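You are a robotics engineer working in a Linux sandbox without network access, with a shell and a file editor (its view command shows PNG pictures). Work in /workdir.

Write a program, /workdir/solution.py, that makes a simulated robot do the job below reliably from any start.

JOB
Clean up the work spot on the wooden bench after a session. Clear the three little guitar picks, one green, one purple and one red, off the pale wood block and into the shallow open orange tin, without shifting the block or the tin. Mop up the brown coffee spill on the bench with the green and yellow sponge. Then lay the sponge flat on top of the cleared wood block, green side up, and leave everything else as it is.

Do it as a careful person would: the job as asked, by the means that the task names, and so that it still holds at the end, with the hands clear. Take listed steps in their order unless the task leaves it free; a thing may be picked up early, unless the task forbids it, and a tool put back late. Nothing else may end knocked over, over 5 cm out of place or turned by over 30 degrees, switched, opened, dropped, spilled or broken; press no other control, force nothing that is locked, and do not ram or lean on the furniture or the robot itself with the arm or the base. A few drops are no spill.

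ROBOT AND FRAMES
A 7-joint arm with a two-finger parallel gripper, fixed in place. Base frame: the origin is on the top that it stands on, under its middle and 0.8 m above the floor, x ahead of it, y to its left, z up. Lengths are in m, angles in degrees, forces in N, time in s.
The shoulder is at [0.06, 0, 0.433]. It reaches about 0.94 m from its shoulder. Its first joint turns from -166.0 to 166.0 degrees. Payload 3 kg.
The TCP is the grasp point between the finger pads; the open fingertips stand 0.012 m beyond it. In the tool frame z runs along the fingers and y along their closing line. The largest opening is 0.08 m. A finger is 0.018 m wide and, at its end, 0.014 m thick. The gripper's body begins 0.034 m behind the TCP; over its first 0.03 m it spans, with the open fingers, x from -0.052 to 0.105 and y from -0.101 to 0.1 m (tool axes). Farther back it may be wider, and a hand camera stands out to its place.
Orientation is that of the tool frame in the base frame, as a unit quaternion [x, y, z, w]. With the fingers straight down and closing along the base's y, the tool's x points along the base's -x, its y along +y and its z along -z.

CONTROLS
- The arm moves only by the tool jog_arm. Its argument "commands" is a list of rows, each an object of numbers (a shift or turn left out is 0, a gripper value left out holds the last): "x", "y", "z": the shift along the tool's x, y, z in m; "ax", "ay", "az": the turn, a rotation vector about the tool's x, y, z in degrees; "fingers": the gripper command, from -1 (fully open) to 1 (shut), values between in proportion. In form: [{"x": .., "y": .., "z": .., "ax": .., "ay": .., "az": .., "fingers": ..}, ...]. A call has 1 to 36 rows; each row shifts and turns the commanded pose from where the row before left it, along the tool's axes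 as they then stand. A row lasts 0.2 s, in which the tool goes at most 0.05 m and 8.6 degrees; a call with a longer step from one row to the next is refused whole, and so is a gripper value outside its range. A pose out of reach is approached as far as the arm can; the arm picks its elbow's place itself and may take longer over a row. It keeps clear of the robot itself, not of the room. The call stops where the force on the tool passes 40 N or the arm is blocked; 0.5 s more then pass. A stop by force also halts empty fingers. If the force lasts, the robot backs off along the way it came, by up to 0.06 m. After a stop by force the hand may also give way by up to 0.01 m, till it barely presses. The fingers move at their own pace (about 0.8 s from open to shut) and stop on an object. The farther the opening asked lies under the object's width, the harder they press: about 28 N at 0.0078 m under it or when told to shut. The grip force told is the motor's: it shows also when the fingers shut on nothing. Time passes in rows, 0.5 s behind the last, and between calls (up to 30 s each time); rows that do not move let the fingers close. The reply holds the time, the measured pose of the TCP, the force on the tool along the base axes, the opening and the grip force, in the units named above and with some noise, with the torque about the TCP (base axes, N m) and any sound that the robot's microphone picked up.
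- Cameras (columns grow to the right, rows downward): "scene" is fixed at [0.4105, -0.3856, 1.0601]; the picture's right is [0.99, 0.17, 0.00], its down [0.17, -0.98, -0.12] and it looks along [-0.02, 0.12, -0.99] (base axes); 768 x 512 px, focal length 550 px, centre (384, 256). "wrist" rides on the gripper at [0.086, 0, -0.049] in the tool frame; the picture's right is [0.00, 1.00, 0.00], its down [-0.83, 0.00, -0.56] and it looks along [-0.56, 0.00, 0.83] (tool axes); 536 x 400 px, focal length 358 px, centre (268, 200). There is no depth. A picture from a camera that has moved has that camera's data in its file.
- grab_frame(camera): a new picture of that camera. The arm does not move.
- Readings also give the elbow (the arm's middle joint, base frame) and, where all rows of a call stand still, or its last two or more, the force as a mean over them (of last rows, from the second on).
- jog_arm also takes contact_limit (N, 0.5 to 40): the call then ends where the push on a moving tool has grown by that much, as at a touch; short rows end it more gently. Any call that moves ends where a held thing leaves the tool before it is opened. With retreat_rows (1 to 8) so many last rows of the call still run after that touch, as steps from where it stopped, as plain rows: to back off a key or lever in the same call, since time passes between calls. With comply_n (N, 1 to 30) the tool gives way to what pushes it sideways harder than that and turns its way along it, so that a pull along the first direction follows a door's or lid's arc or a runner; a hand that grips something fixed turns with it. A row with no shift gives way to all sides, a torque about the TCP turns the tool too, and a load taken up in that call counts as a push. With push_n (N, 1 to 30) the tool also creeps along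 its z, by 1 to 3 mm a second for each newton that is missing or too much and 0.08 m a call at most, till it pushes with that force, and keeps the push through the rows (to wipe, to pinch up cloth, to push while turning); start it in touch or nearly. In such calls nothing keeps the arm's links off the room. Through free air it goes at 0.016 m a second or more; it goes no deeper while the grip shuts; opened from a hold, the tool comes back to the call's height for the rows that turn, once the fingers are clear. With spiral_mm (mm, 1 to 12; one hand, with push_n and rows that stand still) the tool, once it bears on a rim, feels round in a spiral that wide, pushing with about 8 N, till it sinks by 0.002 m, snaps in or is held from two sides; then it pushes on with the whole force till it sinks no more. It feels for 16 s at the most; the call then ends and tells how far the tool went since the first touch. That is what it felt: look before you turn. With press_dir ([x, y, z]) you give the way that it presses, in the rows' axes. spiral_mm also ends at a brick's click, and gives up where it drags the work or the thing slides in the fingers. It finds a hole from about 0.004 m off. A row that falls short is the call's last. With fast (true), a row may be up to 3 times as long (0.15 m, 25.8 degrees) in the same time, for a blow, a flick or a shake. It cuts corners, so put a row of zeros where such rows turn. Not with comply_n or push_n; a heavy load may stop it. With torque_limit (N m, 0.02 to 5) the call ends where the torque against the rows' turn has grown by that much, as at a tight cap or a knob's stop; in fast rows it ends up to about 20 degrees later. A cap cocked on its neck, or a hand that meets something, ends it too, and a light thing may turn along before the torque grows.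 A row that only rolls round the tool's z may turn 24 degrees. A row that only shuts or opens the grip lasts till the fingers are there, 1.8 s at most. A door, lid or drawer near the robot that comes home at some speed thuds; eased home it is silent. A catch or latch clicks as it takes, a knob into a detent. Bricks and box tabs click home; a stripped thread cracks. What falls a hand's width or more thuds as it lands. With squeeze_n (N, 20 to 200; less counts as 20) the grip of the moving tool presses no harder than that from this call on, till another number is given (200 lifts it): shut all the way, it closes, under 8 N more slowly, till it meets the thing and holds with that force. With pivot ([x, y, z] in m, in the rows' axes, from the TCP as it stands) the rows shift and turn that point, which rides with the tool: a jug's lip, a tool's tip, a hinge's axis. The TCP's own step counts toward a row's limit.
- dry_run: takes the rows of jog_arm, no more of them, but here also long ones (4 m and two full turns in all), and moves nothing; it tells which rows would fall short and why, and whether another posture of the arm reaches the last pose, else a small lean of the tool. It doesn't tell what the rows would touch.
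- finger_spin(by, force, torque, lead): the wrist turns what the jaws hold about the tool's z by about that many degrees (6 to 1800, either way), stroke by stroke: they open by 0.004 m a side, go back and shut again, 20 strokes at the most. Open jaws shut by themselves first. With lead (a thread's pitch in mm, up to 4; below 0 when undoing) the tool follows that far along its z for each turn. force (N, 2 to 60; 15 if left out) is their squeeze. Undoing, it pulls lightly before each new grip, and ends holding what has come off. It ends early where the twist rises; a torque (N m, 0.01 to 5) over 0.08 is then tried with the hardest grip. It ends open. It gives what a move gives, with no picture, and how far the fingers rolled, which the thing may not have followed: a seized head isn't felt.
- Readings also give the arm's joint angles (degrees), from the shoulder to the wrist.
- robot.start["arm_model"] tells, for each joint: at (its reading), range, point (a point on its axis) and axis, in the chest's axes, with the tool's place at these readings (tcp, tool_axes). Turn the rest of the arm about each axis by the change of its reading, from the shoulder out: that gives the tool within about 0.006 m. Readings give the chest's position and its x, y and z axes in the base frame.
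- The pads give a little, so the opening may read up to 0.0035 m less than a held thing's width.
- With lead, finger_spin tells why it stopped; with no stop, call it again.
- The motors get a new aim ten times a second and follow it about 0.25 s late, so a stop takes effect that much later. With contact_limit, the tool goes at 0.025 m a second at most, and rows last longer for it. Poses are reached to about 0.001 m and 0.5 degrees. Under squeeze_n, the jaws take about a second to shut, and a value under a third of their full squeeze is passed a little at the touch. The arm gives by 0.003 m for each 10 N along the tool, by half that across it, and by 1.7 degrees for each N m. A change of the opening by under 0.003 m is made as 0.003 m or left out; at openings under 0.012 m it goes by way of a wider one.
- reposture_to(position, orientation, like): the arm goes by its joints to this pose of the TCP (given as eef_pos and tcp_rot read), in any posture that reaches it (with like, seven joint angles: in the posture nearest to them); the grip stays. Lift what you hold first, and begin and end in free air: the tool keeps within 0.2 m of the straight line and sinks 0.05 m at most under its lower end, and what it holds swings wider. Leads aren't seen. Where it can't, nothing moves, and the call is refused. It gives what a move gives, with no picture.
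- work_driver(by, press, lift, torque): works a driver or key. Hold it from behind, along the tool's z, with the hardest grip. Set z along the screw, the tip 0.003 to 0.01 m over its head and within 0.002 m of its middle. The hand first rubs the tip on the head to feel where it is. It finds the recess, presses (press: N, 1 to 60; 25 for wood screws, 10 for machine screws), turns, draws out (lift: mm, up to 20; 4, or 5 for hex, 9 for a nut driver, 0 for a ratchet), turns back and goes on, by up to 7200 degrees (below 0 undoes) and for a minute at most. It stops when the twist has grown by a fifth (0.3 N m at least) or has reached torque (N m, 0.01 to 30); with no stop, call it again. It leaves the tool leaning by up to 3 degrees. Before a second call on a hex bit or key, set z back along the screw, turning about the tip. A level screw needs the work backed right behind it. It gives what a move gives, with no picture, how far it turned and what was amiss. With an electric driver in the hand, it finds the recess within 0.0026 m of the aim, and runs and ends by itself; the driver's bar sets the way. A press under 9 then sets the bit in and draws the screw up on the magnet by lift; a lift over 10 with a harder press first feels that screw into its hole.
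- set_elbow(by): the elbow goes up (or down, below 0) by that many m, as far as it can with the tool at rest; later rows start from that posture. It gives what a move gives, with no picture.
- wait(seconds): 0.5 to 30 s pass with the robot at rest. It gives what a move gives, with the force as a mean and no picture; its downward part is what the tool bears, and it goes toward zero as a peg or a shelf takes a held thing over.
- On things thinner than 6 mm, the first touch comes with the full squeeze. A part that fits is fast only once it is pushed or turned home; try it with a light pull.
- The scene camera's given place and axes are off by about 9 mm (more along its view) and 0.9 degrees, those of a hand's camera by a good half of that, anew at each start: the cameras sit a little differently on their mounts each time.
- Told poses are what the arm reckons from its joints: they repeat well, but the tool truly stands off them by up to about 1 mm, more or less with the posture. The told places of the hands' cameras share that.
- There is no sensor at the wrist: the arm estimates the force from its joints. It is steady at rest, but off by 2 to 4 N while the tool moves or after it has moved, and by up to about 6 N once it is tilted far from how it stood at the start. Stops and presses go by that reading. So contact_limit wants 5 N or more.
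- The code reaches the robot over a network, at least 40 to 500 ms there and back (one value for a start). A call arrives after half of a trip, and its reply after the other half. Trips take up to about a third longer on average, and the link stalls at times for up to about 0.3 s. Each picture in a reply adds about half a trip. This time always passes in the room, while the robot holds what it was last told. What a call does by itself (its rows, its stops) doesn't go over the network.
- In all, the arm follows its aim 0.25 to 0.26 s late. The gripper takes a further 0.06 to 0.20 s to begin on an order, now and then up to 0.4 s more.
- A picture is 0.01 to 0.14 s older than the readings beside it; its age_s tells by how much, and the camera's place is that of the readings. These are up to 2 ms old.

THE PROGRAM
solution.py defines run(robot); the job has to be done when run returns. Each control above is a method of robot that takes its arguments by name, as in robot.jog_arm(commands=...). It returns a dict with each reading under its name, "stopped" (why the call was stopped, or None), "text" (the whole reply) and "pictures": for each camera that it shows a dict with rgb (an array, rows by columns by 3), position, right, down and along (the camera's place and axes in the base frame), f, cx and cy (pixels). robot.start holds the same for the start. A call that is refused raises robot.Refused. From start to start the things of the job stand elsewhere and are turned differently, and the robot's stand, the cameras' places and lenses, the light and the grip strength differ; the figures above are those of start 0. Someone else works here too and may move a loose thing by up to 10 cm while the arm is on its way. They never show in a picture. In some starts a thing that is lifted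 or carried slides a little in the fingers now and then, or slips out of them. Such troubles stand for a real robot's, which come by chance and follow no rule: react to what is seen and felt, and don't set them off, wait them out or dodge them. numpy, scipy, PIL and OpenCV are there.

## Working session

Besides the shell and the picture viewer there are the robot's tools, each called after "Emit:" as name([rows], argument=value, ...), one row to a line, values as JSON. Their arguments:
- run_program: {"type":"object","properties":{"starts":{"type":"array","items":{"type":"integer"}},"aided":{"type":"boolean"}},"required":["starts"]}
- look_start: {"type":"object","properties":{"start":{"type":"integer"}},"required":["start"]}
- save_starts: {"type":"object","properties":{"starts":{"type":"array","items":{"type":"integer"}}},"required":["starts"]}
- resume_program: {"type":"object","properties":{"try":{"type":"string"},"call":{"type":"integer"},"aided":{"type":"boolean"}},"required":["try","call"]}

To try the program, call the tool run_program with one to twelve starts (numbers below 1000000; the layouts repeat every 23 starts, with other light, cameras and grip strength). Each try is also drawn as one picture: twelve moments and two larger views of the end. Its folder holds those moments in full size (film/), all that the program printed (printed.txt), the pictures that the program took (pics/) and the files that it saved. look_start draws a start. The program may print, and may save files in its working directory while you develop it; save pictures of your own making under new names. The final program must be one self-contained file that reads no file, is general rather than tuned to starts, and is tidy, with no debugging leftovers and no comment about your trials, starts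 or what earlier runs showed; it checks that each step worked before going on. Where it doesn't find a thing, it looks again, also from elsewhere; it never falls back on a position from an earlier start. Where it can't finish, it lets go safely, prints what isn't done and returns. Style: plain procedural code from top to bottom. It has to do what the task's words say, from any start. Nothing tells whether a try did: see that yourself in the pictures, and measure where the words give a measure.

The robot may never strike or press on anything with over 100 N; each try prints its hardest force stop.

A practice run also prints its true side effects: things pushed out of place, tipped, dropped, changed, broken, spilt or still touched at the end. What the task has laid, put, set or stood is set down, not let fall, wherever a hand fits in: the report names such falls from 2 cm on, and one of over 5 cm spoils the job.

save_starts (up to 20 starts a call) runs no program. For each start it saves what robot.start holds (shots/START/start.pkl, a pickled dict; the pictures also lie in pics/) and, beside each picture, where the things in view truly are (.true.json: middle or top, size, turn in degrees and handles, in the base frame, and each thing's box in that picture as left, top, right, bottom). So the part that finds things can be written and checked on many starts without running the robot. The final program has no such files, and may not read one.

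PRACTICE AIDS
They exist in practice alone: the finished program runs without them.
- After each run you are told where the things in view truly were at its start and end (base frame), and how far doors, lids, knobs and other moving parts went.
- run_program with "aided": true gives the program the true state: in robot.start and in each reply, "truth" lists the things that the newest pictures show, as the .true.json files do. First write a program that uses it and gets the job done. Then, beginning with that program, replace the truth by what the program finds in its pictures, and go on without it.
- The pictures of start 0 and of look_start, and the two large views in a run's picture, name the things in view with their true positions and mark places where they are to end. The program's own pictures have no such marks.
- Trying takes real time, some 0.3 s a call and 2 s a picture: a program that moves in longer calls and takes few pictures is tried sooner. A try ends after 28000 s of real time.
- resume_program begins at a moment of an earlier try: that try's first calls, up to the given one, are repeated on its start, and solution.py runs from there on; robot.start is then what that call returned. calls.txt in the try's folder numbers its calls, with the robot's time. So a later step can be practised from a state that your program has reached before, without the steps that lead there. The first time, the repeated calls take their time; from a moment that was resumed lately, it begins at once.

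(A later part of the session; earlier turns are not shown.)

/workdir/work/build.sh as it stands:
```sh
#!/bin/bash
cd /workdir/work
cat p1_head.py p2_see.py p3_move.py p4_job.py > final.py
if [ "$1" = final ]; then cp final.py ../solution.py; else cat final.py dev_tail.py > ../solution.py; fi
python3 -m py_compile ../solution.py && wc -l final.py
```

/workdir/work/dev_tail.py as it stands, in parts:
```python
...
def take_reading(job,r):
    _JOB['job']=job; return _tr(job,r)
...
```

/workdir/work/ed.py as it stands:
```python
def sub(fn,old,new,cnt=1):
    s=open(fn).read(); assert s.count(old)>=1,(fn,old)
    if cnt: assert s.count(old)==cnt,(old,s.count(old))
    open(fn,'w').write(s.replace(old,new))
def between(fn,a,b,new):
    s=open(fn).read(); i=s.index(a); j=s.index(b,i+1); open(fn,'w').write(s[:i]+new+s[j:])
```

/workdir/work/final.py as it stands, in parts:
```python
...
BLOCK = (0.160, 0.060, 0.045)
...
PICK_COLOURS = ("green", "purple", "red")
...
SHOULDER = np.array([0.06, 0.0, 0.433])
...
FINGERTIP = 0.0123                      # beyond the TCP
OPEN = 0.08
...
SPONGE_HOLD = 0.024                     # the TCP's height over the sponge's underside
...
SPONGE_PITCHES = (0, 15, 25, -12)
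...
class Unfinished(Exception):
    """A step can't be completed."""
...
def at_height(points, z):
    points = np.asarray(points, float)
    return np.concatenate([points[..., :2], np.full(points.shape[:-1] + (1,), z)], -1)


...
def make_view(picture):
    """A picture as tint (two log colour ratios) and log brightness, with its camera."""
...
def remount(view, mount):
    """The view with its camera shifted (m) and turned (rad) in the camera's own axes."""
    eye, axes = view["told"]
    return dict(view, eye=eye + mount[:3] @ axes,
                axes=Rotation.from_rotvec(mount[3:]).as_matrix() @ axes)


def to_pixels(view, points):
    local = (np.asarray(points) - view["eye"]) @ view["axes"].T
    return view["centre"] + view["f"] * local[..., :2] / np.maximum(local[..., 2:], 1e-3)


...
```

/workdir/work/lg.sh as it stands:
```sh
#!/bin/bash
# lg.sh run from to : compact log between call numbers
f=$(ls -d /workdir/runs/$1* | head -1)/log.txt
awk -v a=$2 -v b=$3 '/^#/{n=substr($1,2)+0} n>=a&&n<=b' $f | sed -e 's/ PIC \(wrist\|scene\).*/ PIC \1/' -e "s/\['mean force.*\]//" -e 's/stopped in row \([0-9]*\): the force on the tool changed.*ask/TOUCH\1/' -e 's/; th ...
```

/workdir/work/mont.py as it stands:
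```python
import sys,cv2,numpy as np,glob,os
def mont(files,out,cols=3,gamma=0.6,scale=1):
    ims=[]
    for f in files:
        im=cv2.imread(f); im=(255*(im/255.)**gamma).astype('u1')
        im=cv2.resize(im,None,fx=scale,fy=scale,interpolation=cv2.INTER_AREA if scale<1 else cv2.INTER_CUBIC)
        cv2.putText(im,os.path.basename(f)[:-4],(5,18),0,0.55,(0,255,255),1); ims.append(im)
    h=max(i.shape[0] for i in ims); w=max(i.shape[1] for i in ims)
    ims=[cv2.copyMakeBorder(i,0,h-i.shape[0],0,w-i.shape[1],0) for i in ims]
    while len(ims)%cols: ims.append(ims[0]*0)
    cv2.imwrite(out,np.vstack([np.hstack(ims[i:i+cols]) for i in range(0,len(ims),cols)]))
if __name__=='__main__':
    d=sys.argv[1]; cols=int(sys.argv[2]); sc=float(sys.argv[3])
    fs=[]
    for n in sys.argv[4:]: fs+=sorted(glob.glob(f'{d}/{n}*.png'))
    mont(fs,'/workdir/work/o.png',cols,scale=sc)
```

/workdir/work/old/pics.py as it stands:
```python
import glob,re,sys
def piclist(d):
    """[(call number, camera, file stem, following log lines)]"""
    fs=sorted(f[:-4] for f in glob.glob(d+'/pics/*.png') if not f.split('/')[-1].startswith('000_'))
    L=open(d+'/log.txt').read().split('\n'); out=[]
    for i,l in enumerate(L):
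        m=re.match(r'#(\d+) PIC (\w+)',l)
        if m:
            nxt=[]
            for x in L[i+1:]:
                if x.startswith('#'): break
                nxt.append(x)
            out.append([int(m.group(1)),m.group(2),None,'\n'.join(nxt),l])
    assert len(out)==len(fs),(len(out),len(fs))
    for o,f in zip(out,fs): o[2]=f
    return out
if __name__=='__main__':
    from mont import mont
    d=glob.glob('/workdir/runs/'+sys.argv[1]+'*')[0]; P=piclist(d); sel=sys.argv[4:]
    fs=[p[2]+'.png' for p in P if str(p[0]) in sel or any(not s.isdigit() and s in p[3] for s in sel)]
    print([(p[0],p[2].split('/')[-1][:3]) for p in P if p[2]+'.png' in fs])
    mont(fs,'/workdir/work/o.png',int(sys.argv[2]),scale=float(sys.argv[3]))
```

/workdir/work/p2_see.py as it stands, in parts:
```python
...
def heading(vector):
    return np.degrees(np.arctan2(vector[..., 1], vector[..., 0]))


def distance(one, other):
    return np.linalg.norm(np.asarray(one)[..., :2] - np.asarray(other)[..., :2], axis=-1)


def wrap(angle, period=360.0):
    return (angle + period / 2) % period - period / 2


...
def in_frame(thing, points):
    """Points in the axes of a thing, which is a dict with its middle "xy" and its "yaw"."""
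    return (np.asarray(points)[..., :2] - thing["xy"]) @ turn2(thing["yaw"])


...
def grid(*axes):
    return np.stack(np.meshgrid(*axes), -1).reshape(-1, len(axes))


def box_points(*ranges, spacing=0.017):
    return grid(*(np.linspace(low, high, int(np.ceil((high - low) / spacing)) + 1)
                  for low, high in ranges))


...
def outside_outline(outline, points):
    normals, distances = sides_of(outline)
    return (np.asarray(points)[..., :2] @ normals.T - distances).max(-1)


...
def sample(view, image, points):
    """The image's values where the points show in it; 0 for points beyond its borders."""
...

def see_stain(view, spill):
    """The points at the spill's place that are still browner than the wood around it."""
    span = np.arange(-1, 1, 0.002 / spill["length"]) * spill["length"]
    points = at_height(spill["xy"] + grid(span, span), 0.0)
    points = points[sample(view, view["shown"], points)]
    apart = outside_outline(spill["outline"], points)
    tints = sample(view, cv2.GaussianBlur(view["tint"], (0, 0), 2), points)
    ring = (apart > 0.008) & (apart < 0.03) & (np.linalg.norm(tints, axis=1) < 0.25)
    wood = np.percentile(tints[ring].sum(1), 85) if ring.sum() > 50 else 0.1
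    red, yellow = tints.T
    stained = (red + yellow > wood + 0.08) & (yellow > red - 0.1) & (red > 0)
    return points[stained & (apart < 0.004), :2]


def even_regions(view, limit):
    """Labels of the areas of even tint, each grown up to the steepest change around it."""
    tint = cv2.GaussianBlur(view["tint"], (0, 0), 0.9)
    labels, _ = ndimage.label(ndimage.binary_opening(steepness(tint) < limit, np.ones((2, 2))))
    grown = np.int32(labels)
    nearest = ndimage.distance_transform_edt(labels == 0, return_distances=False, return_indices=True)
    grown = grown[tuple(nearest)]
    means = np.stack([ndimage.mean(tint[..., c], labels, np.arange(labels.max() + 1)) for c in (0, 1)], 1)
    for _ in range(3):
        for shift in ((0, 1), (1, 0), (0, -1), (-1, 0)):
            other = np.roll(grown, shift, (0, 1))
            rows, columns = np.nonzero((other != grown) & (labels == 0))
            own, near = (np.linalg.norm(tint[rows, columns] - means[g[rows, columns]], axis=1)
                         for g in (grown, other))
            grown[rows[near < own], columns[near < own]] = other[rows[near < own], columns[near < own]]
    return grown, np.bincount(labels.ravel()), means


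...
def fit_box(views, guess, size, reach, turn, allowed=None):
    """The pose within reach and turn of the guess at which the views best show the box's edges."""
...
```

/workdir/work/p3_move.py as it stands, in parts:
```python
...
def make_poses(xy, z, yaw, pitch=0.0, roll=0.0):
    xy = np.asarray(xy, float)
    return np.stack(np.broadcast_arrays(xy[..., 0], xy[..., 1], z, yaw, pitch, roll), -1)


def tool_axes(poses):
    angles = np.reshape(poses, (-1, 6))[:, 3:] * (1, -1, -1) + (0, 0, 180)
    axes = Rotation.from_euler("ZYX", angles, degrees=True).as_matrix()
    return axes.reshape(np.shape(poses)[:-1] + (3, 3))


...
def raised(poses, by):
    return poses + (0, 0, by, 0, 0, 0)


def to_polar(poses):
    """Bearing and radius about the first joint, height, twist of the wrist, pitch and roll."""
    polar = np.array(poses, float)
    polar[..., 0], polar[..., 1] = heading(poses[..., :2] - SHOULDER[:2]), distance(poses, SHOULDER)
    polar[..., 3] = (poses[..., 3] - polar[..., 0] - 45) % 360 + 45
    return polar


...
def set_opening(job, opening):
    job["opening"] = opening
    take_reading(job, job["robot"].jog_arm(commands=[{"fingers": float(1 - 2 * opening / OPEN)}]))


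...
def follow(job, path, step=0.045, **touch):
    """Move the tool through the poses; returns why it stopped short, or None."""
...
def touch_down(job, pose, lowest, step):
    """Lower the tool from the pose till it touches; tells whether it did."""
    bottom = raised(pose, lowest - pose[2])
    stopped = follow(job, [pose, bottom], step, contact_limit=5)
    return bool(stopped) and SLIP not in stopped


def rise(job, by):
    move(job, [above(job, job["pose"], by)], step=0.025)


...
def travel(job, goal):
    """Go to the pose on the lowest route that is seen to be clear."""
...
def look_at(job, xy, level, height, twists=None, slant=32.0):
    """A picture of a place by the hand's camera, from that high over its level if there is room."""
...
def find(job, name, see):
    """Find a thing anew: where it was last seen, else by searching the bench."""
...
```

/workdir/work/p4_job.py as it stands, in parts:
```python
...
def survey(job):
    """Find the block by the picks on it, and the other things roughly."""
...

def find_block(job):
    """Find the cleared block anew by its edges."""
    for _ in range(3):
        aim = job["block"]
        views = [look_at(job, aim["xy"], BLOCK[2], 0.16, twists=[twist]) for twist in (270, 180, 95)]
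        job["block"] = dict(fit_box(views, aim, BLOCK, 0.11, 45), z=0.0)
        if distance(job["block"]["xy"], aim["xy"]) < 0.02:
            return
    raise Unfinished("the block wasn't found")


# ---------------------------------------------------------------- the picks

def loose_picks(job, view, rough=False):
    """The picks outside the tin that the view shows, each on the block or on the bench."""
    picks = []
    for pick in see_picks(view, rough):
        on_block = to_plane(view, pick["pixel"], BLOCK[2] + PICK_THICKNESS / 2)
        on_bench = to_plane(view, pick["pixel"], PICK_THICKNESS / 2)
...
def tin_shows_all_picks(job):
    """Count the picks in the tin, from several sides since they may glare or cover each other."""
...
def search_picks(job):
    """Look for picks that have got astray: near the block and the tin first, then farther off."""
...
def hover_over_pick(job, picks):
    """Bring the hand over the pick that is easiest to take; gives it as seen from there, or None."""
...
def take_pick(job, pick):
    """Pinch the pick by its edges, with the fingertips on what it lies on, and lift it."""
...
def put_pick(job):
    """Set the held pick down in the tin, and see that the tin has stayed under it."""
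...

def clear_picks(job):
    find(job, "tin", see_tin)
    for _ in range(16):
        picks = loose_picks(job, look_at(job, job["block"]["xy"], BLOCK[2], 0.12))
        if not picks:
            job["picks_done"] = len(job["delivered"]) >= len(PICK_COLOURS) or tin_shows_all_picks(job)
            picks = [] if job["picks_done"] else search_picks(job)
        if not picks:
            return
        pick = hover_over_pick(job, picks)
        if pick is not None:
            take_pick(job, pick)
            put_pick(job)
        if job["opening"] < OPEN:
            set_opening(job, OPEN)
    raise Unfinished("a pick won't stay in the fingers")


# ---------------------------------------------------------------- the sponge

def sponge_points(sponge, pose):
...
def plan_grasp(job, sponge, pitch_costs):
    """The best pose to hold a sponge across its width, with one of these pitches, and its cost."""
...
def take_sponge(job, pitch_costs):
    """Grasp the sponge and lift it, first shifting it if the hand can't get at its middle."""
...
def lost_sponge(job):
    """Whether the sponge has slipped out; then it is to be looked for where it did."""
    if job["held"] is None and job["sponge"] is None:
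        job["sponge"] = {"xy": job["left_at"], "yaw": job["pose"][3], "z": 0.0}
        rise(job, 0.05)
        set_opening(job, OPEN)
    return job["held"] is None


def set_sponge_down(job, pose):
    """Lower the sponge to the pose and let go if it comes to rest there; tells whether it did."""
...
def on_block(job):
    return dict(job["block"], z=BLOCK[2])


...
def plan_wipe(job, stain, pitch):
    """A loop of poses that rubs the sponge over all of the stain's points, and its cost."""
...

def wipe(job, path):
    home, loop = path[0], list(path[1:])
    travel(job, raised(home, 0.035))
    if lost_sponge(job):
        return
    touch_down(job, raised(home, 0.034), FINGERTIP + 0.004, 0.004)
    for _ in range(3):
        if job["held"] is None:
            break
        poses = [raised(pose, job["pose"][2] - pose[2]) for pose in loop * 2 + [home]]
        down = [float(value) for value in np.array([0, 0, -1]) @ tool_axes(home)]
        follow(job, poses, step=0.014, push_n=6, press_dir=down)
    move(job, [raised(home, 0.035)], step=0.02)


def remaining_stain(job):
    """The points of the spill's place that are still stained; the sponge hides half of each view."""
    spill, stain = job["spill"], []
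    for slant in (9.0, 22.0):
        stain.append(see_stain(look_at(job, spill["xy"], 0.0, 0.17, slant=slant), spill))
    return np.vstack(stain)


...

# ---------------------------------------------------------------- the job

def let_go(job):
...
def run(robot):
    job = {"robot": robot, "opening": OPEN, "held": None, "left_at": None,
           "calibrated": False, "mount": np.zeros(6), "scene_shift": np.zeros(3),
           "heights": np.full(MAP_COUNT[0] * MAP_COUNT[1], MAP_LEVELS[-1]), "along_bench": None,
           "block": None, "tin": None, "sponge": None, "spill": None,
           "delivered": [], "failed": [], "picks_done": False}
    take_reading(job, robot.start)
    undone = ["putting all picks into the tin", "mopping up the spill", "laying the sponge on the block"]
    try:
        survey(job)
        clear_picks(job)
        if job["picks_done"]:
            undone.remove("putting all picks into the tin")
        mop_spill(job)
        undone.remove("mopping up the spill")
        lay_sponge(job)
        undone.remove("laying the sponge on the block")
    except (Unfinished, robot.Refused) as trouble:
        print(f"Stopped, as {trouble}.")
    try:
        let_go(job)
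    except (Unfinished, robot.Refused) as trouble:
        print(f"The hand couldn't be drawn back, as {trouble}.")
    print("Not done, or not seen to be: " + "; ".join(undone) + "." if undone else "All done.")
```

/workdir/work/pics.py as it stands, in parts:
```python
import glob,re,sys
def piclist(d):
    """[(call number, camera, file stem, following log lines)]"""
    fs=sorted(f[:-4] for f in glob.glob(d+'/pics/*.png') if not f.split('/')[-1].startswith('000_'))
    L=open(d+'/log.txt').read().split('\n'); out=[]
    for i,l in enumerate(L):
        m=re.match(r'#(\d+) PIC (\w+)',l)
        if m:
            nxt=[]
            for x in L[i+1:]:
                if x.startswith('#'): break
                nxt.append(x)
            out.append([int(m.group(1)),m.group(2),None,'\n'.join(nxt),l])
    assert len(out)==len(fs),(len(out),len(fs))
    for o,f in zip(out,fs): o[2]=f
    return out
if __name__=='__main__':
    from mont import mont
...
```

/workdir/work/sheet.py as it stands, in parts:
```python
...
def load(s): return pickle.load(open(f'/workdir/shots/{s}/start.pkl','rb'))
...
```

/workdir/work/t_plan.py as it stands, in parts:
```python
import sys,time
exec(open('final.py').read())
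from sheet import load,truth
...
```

```bash
cd /workdir/work && ./lg.sh 015_start18 160 200 190 | tail -45; echo; grep -v "^#\|pinch\|see_tin\|plan_wipe" ../runs/015_start10/log.txt | cut -c1-150 | sed -n '8,200p' | grep -v loose_picks
```

```text
#160 repo 0  t218.6 [0.6152,0.0209,0.1299] y267 p0 F [-0.2,0.2,-0.5] op 0.0799 g 0.1 q [2,32,0,124,0,23,-85]   
#161 repo 0  t220.3 [0.6131,0.0287,0.1296] y236 p0 F [0.0,-1.2,0.1] op 0.0799 g 0.1 q [2,32,0,125,-1,23,-52]   
#162 repo 0  t221.9 [0.6107,0.0366,0.1294] y206 p-0 F [0.5,-1.3,0.9] op 0.0799 g 0.0 q [4,32,0,125,0,23,-21]   
#163 2  t223.1 [0.6103,0.0361,0.0943] y205 p-12 F [-0.3,0.1,-0.6] op 0.0799 g 0.2 q [-5,37,8,129,4,3,-28]   
#164 PIC wrist
  = see_sponge  -> {xy:[0.61,0.0367],yaw:25.16,z:0,mf:0.6715}
#165 2  t224.7 [0.6102,0.0359,0.0584] y205 p-12 F [-0.2,-0.7,-0.3] op 0.0799 g 0.0 q [-5,43,8,127,4,0,-29]   
#166 8  cont t227.0 [0.61,0.0363,0.0243] y205 p-12 F [-0.9,-0.2,1.1] op 0.0799 g 0.1 q [-4,49,7,124,3,-3,-28]   
#167 1  t228.4 [0.61,0.0363,0.0248] y205 p-12 F [-0.6,0.0,1.5] op 0.0414 g 6.9 q [-4,49,7,124,3,-3,-28]   
  = grasp_sponge  -> None
#168 2  t229.5 [0.6098,0.0365,0.0589] y205 p-12 F [1.5,0.3,-0.4] op 0.0414 g 7.3 q [-4,43,7,127,4,-1,-28]   
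  = take_sponge  -> None
  = plan_wipe [arr(312,2),-12] -> [arr(13,6),0.39]
>> wipe
#169 3  t231.2 [0.6095,0.0358,0.1739] y206 p-0 F [0.2,-0.7,-0.7] op 0.0414 g 6.4 q [4,26,0,127,0,27,-22]   
#170 repo 0  t233.0 [0.5514,-0.013,0.1739] y236 p-0 F [1.4,-0.8,-0.6] op 0.0414 g 6.8 q [-3,19,1,139,-1,22,-58]   
#171 repo 0  t234.8 [0.4897,-0.0513,0.1741] y267 p-0 F [-0.2,-1.4,-0.5] op 0.0414 g 6.2 q [-8,13,2,150,0,17,-94]   
#172 repo 0  t236.6 [0.4248,-0.0784,0.1739] y-61 p-0 F [0.8,-0.4,0.0] op 0.0414 g 6.7 q [-14,7,2,160,0,13,-131]   
#173 repo 0  t238.4 [0.3601,-0.0943,0.1741] y-30 p0 F [0.7,0.4,-0.6] op 0.0414 g 6.5 q [-21,1,4,170,-1,9,-167]   
#174 4  t239.9 [0.2631,-0.0632,0.055] y-30 p-12 F [1.4,0.3,1.4] op 0.0414 g 7.0 q [-26,31,6,171,5,-10,-175]   
#175 11  cont t242.9 [0.2632,-0.0635,0.0229] y-30 p-12 F [-0.3,-1.1,2.2] op 0.0414 g 7.1 q [-24,40,5,167,5,-14,-174] TOUCH11  
#176 35  push pres t250.7 [0.2612,-0.0643,0.0188] y-30 p-12 F [-2.1,-1.0,4.8] op 0.0414 g 7.5 q [-23,41,2,166,-2,-15,-170]   
#177 35  push pres t258.4 [0.2642,-0.0635,0.018] y-30 p-12 F [-2.7,-1.6,5.8] op 0.0414 g 7.1 q [-22,41,0,166,-8,-15,-165]   
#178 35  push pres t266.1 [0.2632,-0.0645,0.0182] y-30 p-12 F [-2.8,-1.9,5.3] op 0.0418 g 6.7 q [-20,41,-3,166,-13,-15,-160]   
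#179 2  t267.3 [0.2636,-0.0631,0.0533] y-30 p-12 F [0.9,-1.4,-2.4] op 0.0414 g 6.4 q [-22,31,-2,170,-15,-10,-160]   
  = wipe  -> None
#180 4  t268.9 [0.3583,-0.0924,0.1699] y-30 p0 F [-0.8,-0.5,-0.8] op 0.0414 g 7.2 q [-40,2,21,171,-5,8,-164]   
#181 repo 0  t270.6 [0.3691,-0.0446,0.1704] y-59 p0 F [0.0,-0.4,0.1] op 0.0414 g 6.7 q [-16,2,7,171,-3,8,-127]   
#182 repo 0  t272.4 [0.3723,0.0047,0.1697] y-89 p-0 F [-0.6,-2.6,-1.3] op 0.0414 g 6.4 q [-9,2,9,171,-2,8,-88]   
#183 PIC wrist
  = see_stain  -> arr(73,2)
#184 repo 0  t274.1 [0.3613,-0.0816,0.1702] y256 p-0 F [0.2,1.0,0.0] op 0.0414 g 6.8 q [-17,2,2,171,1,8,-92]   
#185 PIC wrist
  = see_stain  -> []
  = plan_wipe [arr(73,2),-12] -> [None,inf]
>> let_go
#186 3  t275.9 [0.3663,-0.0826,0.2546] y256 p-0 F [0.6,-1.3,-0.5] op 0.0414 g 6.3 q [-16,-20,1,171,1,29,-91]   
#187 repo 0  t277.7 [0.4933,-0.0428,0.255] y230 p-0 F [0.0,-0.9,-1.0] op 0.0414 g 5.8 q [-8,0,2,150,0,31,-56]   
#188 repo 0  t279.4 [0.6105,0.0363,0.2551] y206 p0 F [0.5,-0.8,-0.8] op 0.0414 g 6.3 q [4,15,0,127,0,38,-22]   
#189 5  t281.2 [0.6106,0.0362,0.0546] y205 p-12 F [2.0,-1.4,0.3] op 0.0414 g 6.5 q [-4,44,7,126,6,-1,-30]   
#190 10  cont t283.9 [0.6102,0.0366,0.0213] y205 p-13 F [0.8,-0.9,3.4] op 0.0418 g 7.1 q [-5,50,8,123,5,-4,-30]   
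#191 1  t285.2 [0.6101,0.0363,0.0191] y205 p-12 F [1.1,0.0,-0.2] op 0.0795 g 0.0 q [-5,50,8,123,5,-4,-30]   
#192 2  t286.4 [0.6096,0.0365,0.0599] y205 p-12 F [-0.5,-0.5,-0.5] op 0.0795 g 0.1 q [-5,43,8,127,5,-1,-30]   
#193 6  t288.3 [0.6083,0.0375,0.2004] y205 p-12 F [0.9,-0.5,-1.6] op 0.0795 g 0.0 q [-7,21,10,135,6,14,-28]   
  = let_go  -> None

  = fit_box  -> {xy:[0.343,0.0807],yaw:48,score:8.176} (2.8s)
  = see_sponge  -> {xy:[0.2243,0.196],yaw:134.8,z:0,cut:False,misfit:0.7085} (0.1s)
  = see_spill  -> {xy:[0.2491,0.3208],yaw:60.42,length:0.08547,cut:False,z:0} (0.1s)
  = see_sponge  -> None (0.0s)
  = see_spill  -> {xy:[0.2545,0.3197],yaw:79.91,length:0.08169,cut:False,z:0} (0.1s)
  = survey  -> None (8.6s)
>> clear_picks
>> hover_over_pick
>> take_pick
  = take_pick  -> None (0.0s)
>> put_pick
  = plan_release  -> [0.4087,0.308,0.0183,354.4032,0.0,0.0] (0.4s)
  = put_pick  -> None (1.8s)
>> hover_over_pick
>> take_pick
  = take_pick  -> None (0.0s)
>> put_pick
  = plan_release  -> [0.3817,0.2858,0.0183,219.4179,0.0,0.0] (0.3s)
  = put_pick  -> None (1.4s)
>> hover_over_pick
>> take_pick
  = take_pick  -> None (0.0s)
>> put_pick
  = plan_release  -> [0.4073,0.2877,0.0183,129.451,0.0,0.0] (0.3s)
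  = put_pick  -> None (1.5s)
  = clear_picks  -> None (10.4s)
>> mop_spill
  = see_spill  -> {xy:[0.2538,0.3181],yaw:80.3,length:0.08157,cut:False,z:0} (0.0s)
>> take_sponge
  = see_sponge  -> {xy:[0.2234,0.1965],yaw:136.2,z:0,cut:False,misfit:1.132} (0.0s)
  = grasp {0:0.04592,15:1.279,25:2.112} [[0.2234,0.1965,0.024,136.1517,0.0,0.0],inf]
>> shift_sponge
  = plan_shift  -> [[0.2363,0.184,0.024,336.1517,0.0,0.0],[0.2863,0.186,0.024,336.1517,0.0,0.0]] (1.3s)
>> grasp_sponge
  = see_sponge  -> {xy:[0.2245,0.1955],yaw:135.7,z:0,cut:False,misfit:0.7504} (0.0s)
  = grasp_sponge  -> None (0.2s)
  = shift_sponge  -> None (1.6s)
  = see_sponge  -> {xy:[0.2736,0.1978],yaw:137.3,z:0,cut:False,misfit:1.039} (0.0s)
  = grasp {0:0.04592,15:1.279,25:2.112} [[0.2736,0.1978,0.024,317.2933,0.0,0.0],0.9905]
>> grasp_sponge
  = see_sponge  -> {xy:[0.2735,0.1965],yaw:137.7,z:0,cut:False,misfit:1.123} (0.0s)
  = grasp_sponge  -> None (0.2s)
  = take_sponge  -> None (2.3s)
>> wipe
  = wipe  -> None (0.2s)
  = see_stain  -> [] (0.0s)
  = see_stain  -> arr(8, 2) (0.0s)
  = mop_spill  -> None (6.1s)
>> lay_sponge
  = fit_box  -> {xy:[0.3423,0.0828],yaw:44,score:3.286} (0.3s)
  = fit_box  -> {xy:[0.3606,0.1012],yaw:44,score:4.408} (0.3s)
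  = block_is_still_there  -> False (1.0s)
>> set_sponge_down
  = set_sponge_down  -> True (0.1s)
  = see_sponge  -> {xy:[0.2545,0.3191],yaw:44.75,z:0,cut:False,misfit:0.9772} (0.0s)
>> find_block
  = fit_box  -> {xy:[0.3422,0.0828],yaw:47,score:8.247} (2.4s)
  = find_block  -> None (3.0s)
>> take_sponge
  = see_sponge  -> {xy:[0.2532,0.3188],yaw:44.6,z:0,cut:False,misfit:0.8045} (0.1s)
  = grasp {0:0,15:1.25,25:2.083} [[0.2532,0.3188,0.024,224.5968,0.0,0.0],0.3991]
>> grasp_sponge
  = see_sponge  -> {xy:[0.2533,0.3182],yaw:44.73,z:0,cut:False,misfit:1.174} (0.1s)
  = grasp_sponge  -> None (0.3s)
  = take_sponge  -> None (0.6s)
>> set_sponge_down
  = set_sponge_down  -> True (0.1s)
  = see_sponge  -> {xy:[0.3446,0.0835],yaw:47.72,z:0.045,cut:False,misfit:0.7581} (0.0s)
  = lay_sponge  -> None (5.4s)
>> let_go
  = let_go  -> None (0.0s)
```

View /workdir/runs/015_start18/film.png

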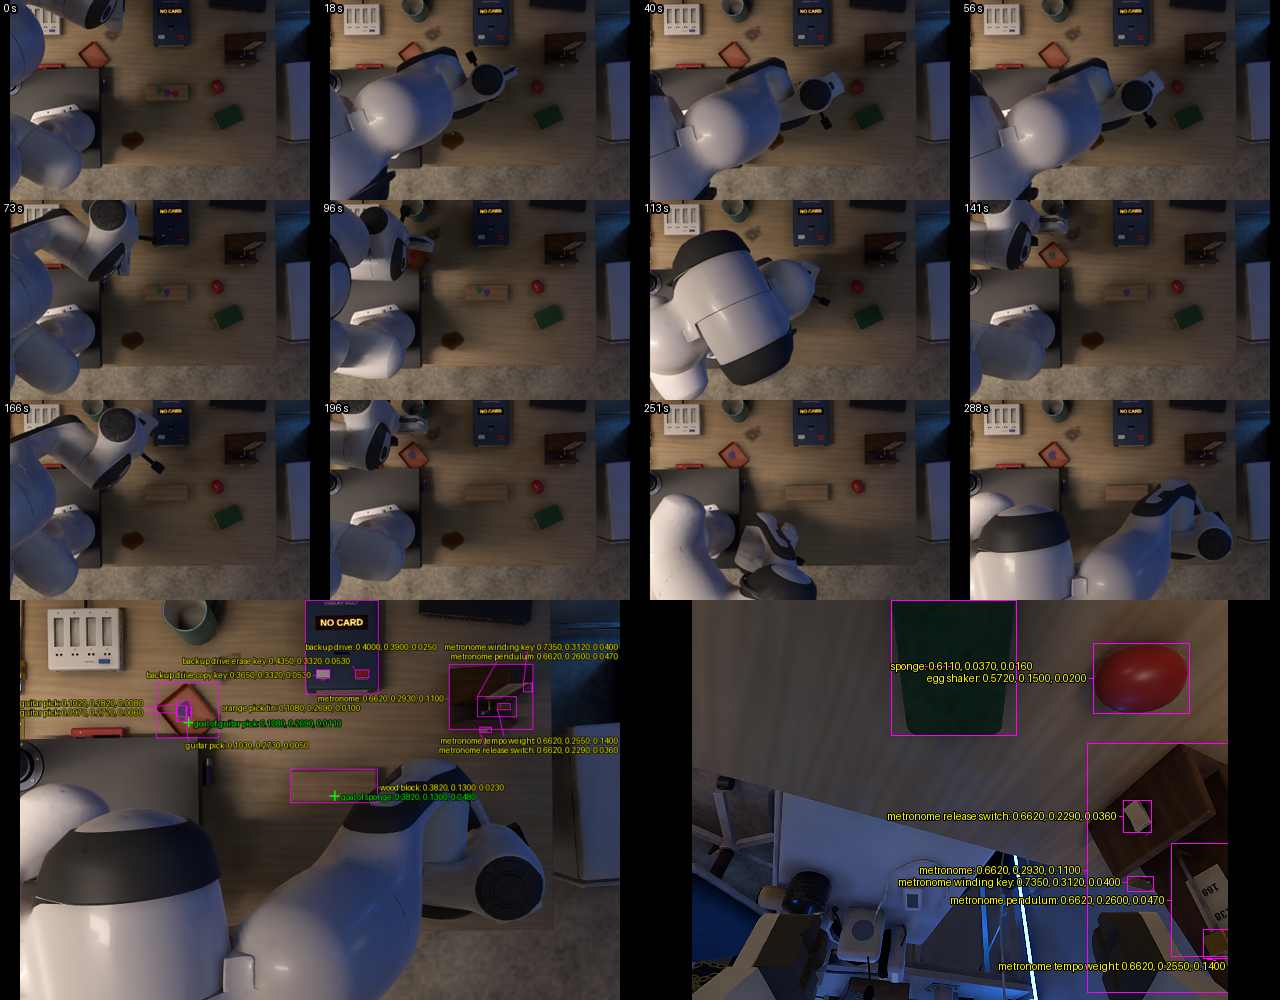

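```bash
cd /workdir/work && python3 - <<'E'
from pics import *
from mont import mont
fs=[]
for r,keys in (('015_start18',('see_stain','see_spill')),('015_start10',('see_stain',))):
    P=piclist('/workdir/runs/'+r)
    for i,p in enumerate(P):
        if p[1]=='wrist' and any(k in p[3] for k in keys): fs.append(p[2]+'.png'); print(r,p[0],p[3][:80].replace('\n','|'))
        if 'block_is_still' in p[3]: fs+= [P[i-1][2]+'.png',p[2]+'.png']; print(r,p[0],'block')
mont(fs,'o.png',4,scale=.75)
E
```

```text
015_start18 155   = see_spill  -> {xy:[0.2481,-0.0483],yaw:36.41,length:0.08071,cut:False,z:0} (
015_start18 183   = see_stain  -> arr(73, 2) (0.0s)
015_start18 185   = see_stain  -> [] (0.0s)|  = plan_wipe [arr(73, 2),-12] -> [None,inf] (0.0s)|
015_start10 185   = see_stain  -> [] (0.0s)
015_start10 187   = see_stain  -> arr(8, 2) (0.0s)|  = mop_spill  -> None (6.1s)|>> lay_sponge
015_start10 197 block
```

View /workdir/work/o.png

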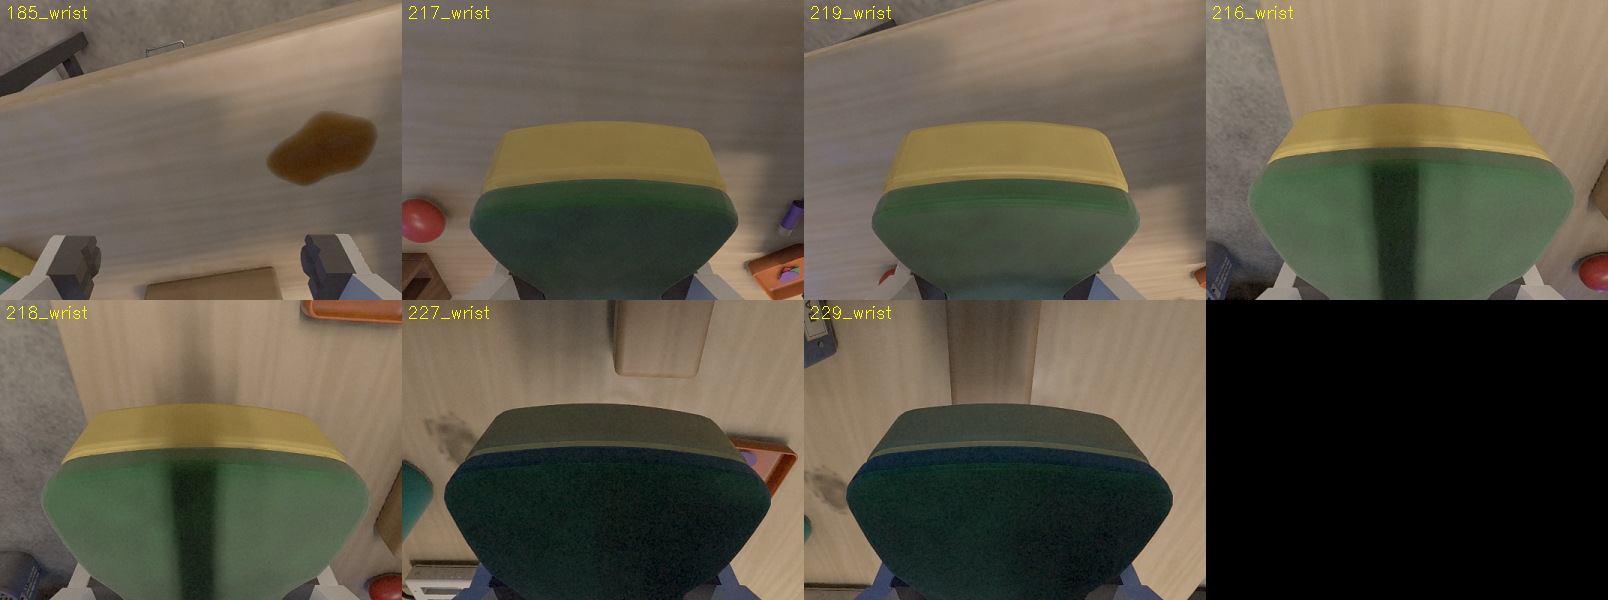

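```bash
cd /workdir/work && cat > t_st.py <<'E'
import sys,pickle,json,glob
exec(open('final.py').read())
from pics import piclist
from PIL import Image
def loadview(stem,job):
    j=json.load(open(stem+'.json')); j['rgb']=np.array(Image.open(stem+'.png').convert('RGB')); return remount(make_view(j),job['mount']),j['rgb']
if __name__=='__main__':
  tiles=[]
  for d in sorted(sum((glob.glob('../runs/%s*'%a) for a in sys.argv[1:]),[])):
    job=pickle.load(open(d+'/job.pkl','rb'))
    for p in piclist(d):
        if 'see_stain' in p[3]:
            v,rgb=loadview(p[2],job); sp=job['spill']
            if 'outline' not in sp: continue
            t=v['tint']; im=np.uint8(np.clip(128+600*(t.sum(2)),0,255)); im=np.dstack([im,im,im])
            im2=np.uint8(np.clip(128+900*t[...,0],0,255)); im=np.vstack([rgb[:200,:,::-1],im[:200],np.dstack([im2]*3)[:200]]).copy()
            for k in range(3): cv2.polylines(im,[np.int32(to_pixels(v,at_height(sp['outline'],0))+(0,200*k))],True,(0,0,255),1)
            cv2.putText(im,d[-7:]+' '+p[3][17:28],(5,15),0,.5,(0,255,255)); tiles.append(cv2.resize(im,None,fx=.6,fy=.6,interpolation=cv2.INTER_AREA))
  while len(tiles)%4: tiles.append(tiles[0]*0)
  cv2.imwrite('o.png',np.vstack([np.hstack(tiles[i:i+4]) for i in range(0,len(tiles),4)]))
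E
python3 t_st.py 015
```

```text
(no output)
```

View /workdir/work/o.png

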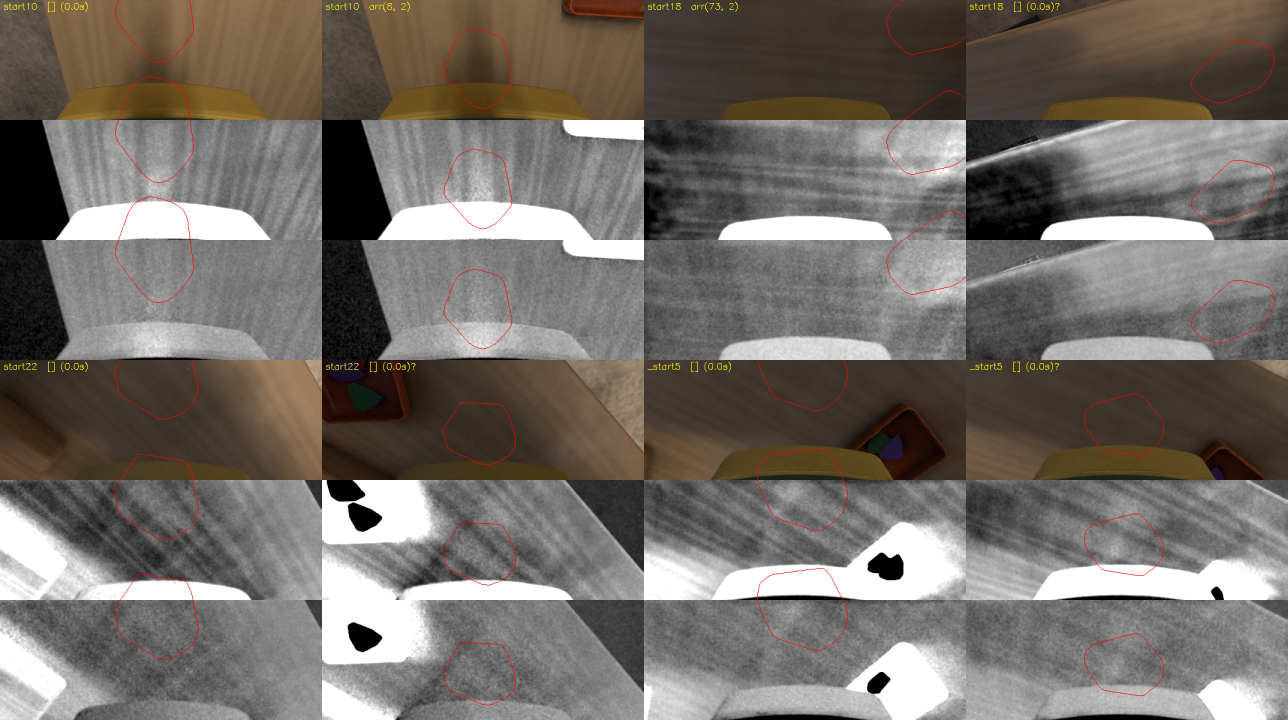

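```bash
cd /workdir/work && cat > e3.py <<'E'
from ed import sub,between
f='p2_see.py'
between(f,'def see_stain(','def even_regions(','''def see_stain(view, spill):
    """The area at the spill's place that is still browner and darker than the wood around it."""
    span = np.arange(-spill["length"], spill["length"], 0.002)
    points = at_height(spill["xy"] + grid(span, span), 0.0)
    points = points[sample(view, view["shown"], points)]
    apart = outside_outline(spill["outline"], points)
    image = cv2.GaussianBlur(np.dstack([view["tint"], view["light"]]), (0, 0), 2)
    red, yellow, light = sample(view, image, points).T
    ring = (apart > 0.008) & (apart < 0.03) & (np.hypot(red, yellow) < 0.25)
    if ring.sum() < 50:
        return 0.0
    browner = (red + yellow > np.percentile((red + yellow)[ring], 85) + 0.12) & (yellow > red - 0.1)
    stained = browner & (red > 0) & (light < np.median(light[ring])) & (apart < 0.004)
    return stained.sum() * 0.002 ** 2


''')
f='p4_job.py'
between(f,'def find_block(','# ---------------------------------------------------------------- the picks\n','''def find_block(job):
    """Find the cleared block anew by its edges; tells whether it was seen well."""
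    block = job["block"]
    for _ in range(3):
        aim, across = block["xy"], block["yaw"] + 90 - heading(block["xy"] - SHOULDER[:2])
        # Crosswise in the picture, all of it fits into the strip that a held sponge leaves free.
        twists = sorted((across + np.array([0, 180]) - 45) % 360 + 45,
                        key=lambda twist: abs(twist - to_polar(job["pose"])[3]))
        slant = 32.0 if job["held"] is None else 13.0
        views = [look_at(job, aim, BLOCK[2], 0.17, twists=[twist], slant=slant) for twist in twists]
        block = dict(fit_box(views, block, BLOCK, 0.11, 45), z=0.0)
        if distance(block["xy"], aim) < 0.015 and block["score"] > 4.5:
            job["block"] = block
            return True
    return False


''')
between(f,'def remaining_stain(','# ---------------------------------------------------------------- the job\n','''def stain_is_left(job):
    """Look at the spill's place, twice as the sponge hides much of each view."""
    spill = job["spill"]
    views = [look_at(job, spill["xy"], 0.0, 0.17, slant=slant) for slant in (9.0, 20.0)]
    return sum(see_stain(view, spill) for view in views) > 0.00005


def pitches_for_block(job):
    """The pitches with which a sponge can be laid on the block, and their costs."""
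    return {pitch: abs(pitch) / 12 for pitch in SPONGE_PITCHES
            if np.isfinite(plan_grasp(job, on_block(job), {pitch: 0})[1])}


def mop_spill(job):
    """Wipe till the spill's place looks clean; tells whether it does."""
    outline = find(job, "spill", see_spill)["outline"]
    points = box_points(*zip(outline.min(0), outline.max(0)), spacing=0.004)
    points = points[outside_outline(outline, points) < 0.002]
    for _ in range(4):
        if lost_sponge(job):
            costs = {pitch: cost + plan_wipe(job, points, pitch)[1]
                     for pitch, cost in pitches_for_block(job).items()}
            least = min(costs.values(), default=np.inf)
            if np.isinf(least):
                raise Unfinished("the sponge can't be brought to the spill")
            take_sponge(job, {pitch: cost for pitch, cost in costs.items() if cost < least + 3})
        path, _ = plan_wipe(job, points, job["held"]["from"][4])
        if path is None:
            raise Unfinished("the sponge can't be brought to the spill")
        job["rest"] = path[0]
        if wipe(job, path) and not stain_is_left(job):
            return True
    return False


# ---------------------------------------------------------------- the sponge on the block

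def lies_on_block(job, sponge):
    along, across = np.abs(in_frame(job["block"], sponge["xy"]))
    askew = abs(wrap(sponge["yaw"] - job["block"]["yaw"], 180))
    return sponge["z"] > BLOCK[2] / 2 and along < 0.025 and across < 0.008 and askew < 12


def lay_sponge(job):
    for _ in range(7):
        if lost_sponge(job):
            sponge = find(job, "sponge", see_sponge)
            if lies_on_block(job, sponge):
                return
            found = sponge["z"] < BLOCK[2] / 2 and find_block(job)
            take_sponge(job, pitches_for_block(job))
            found = found or find_block(job)
        else:
            found = find_block(job)
        if lost_sponge(job):
            continue
        pitch = job["held"]["from"][4]
        pose, cost = plan_grasp(job, on_block(job), {pitch: 0})
        laid = found and np.isfinite(cost) and set_sponge_down(job, pose)
        if not laid and not lost_sponge(job):
            set_sponge_down(job, make_poses(job["rest"], SPONGE_HOLD, job["rest"][3], pitch))
    raise Unfinished("the sponge doesn't stay on the block")


''')
between(f,'def wipe(','def stain_is_left(','''def wipe(job, path):
    """Press the sponge on the bench and rub it round the loop; tells whether it stayed in hand."""
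    home, loop = path[0], list(path[1:])
    down = (np.array([0, 0, -1]) @ tool_axes(home)).tolist()
    travel(job, raised(home, 0.035))
    if job["held"] is not None:
        touch_down(job, raised(home, 0.034), FINGERTIP + 0.004, 0.004)
    for _ in range(3):
        if job["held"] is not None:
            poses = [raised(pose, job["pose"][2] - pose[2]) for pose in loop * 2 + [home]]
            follow(job, poses, step=0.014, push_n=6, press_dir=down)
    rise(job, 0.035)
    return job["held"] is not None


''')
between(f,'def clear_picks(','# ---------------------------------------------------------------- the sponge\n','''def clear_picks(job):
    """Take the picks to the tin one by one; tells whether all are known to be in it."""
    find(job, "tin", see_tin)
    for _ in range(16):
        picks = loose_picks(job, look_at(job, job["block"]["xy"], BLOCK[2], 0.12))
        if not picks and (len(job["delivered"]) >= len(PICK_COLOURS) or tin_shows_all_picks(job)):
            return True
        picks = picks or search_picks(job)
        if not picks:
            return False
        pick = hover_over_pick(job, picks)
        if pick is not None:
            take_pick(job, pick)
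            put_pick(job)
        if job["opening"] < OPEN:
            set_opening(job, OPEN)
    raise Unfinished("a pick won't stay in the fingers")


''')
sub(f,'''            if lies_on_block(job, sponge):
                return
''','''            if lies_on_block(job, sponge):
                return True
''')
between(f,'           "delivered": [], "failed"','    except (Unfinished, robot.Refused) as trouble:\n        print(f"Stopped','''           "delivered": [], "failed": []}
    take_reading(job, robot.start)
    steps = {"putting all picks into the tin": clear_picks, "mopping up the spill": mop_spill,
             "laying the sponge on the block": lay_sponge}
    undone = list(steps)
    try:
        survey(job)
        for name, step in steps.items():
            if step(job):
                undone.remove(name)
''')
sub(f,'''    if job["held"] is None and job["sponge"] is None:
''','''    if job["held"] is None and job["sponge"] is None and job["opening"] < OPEN:
''')
sub(f,'"""Whether the sponge has slipped out; then it is to be looked for where it did."""','"""Whether the hand is empty; a sponge that has slipped out is to be looked for where it did."""')
sub('dev_tail.py',' block_is_still_there','')
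E
python3 e3.py && ./build.sh
```

```text
1478 final.py
```

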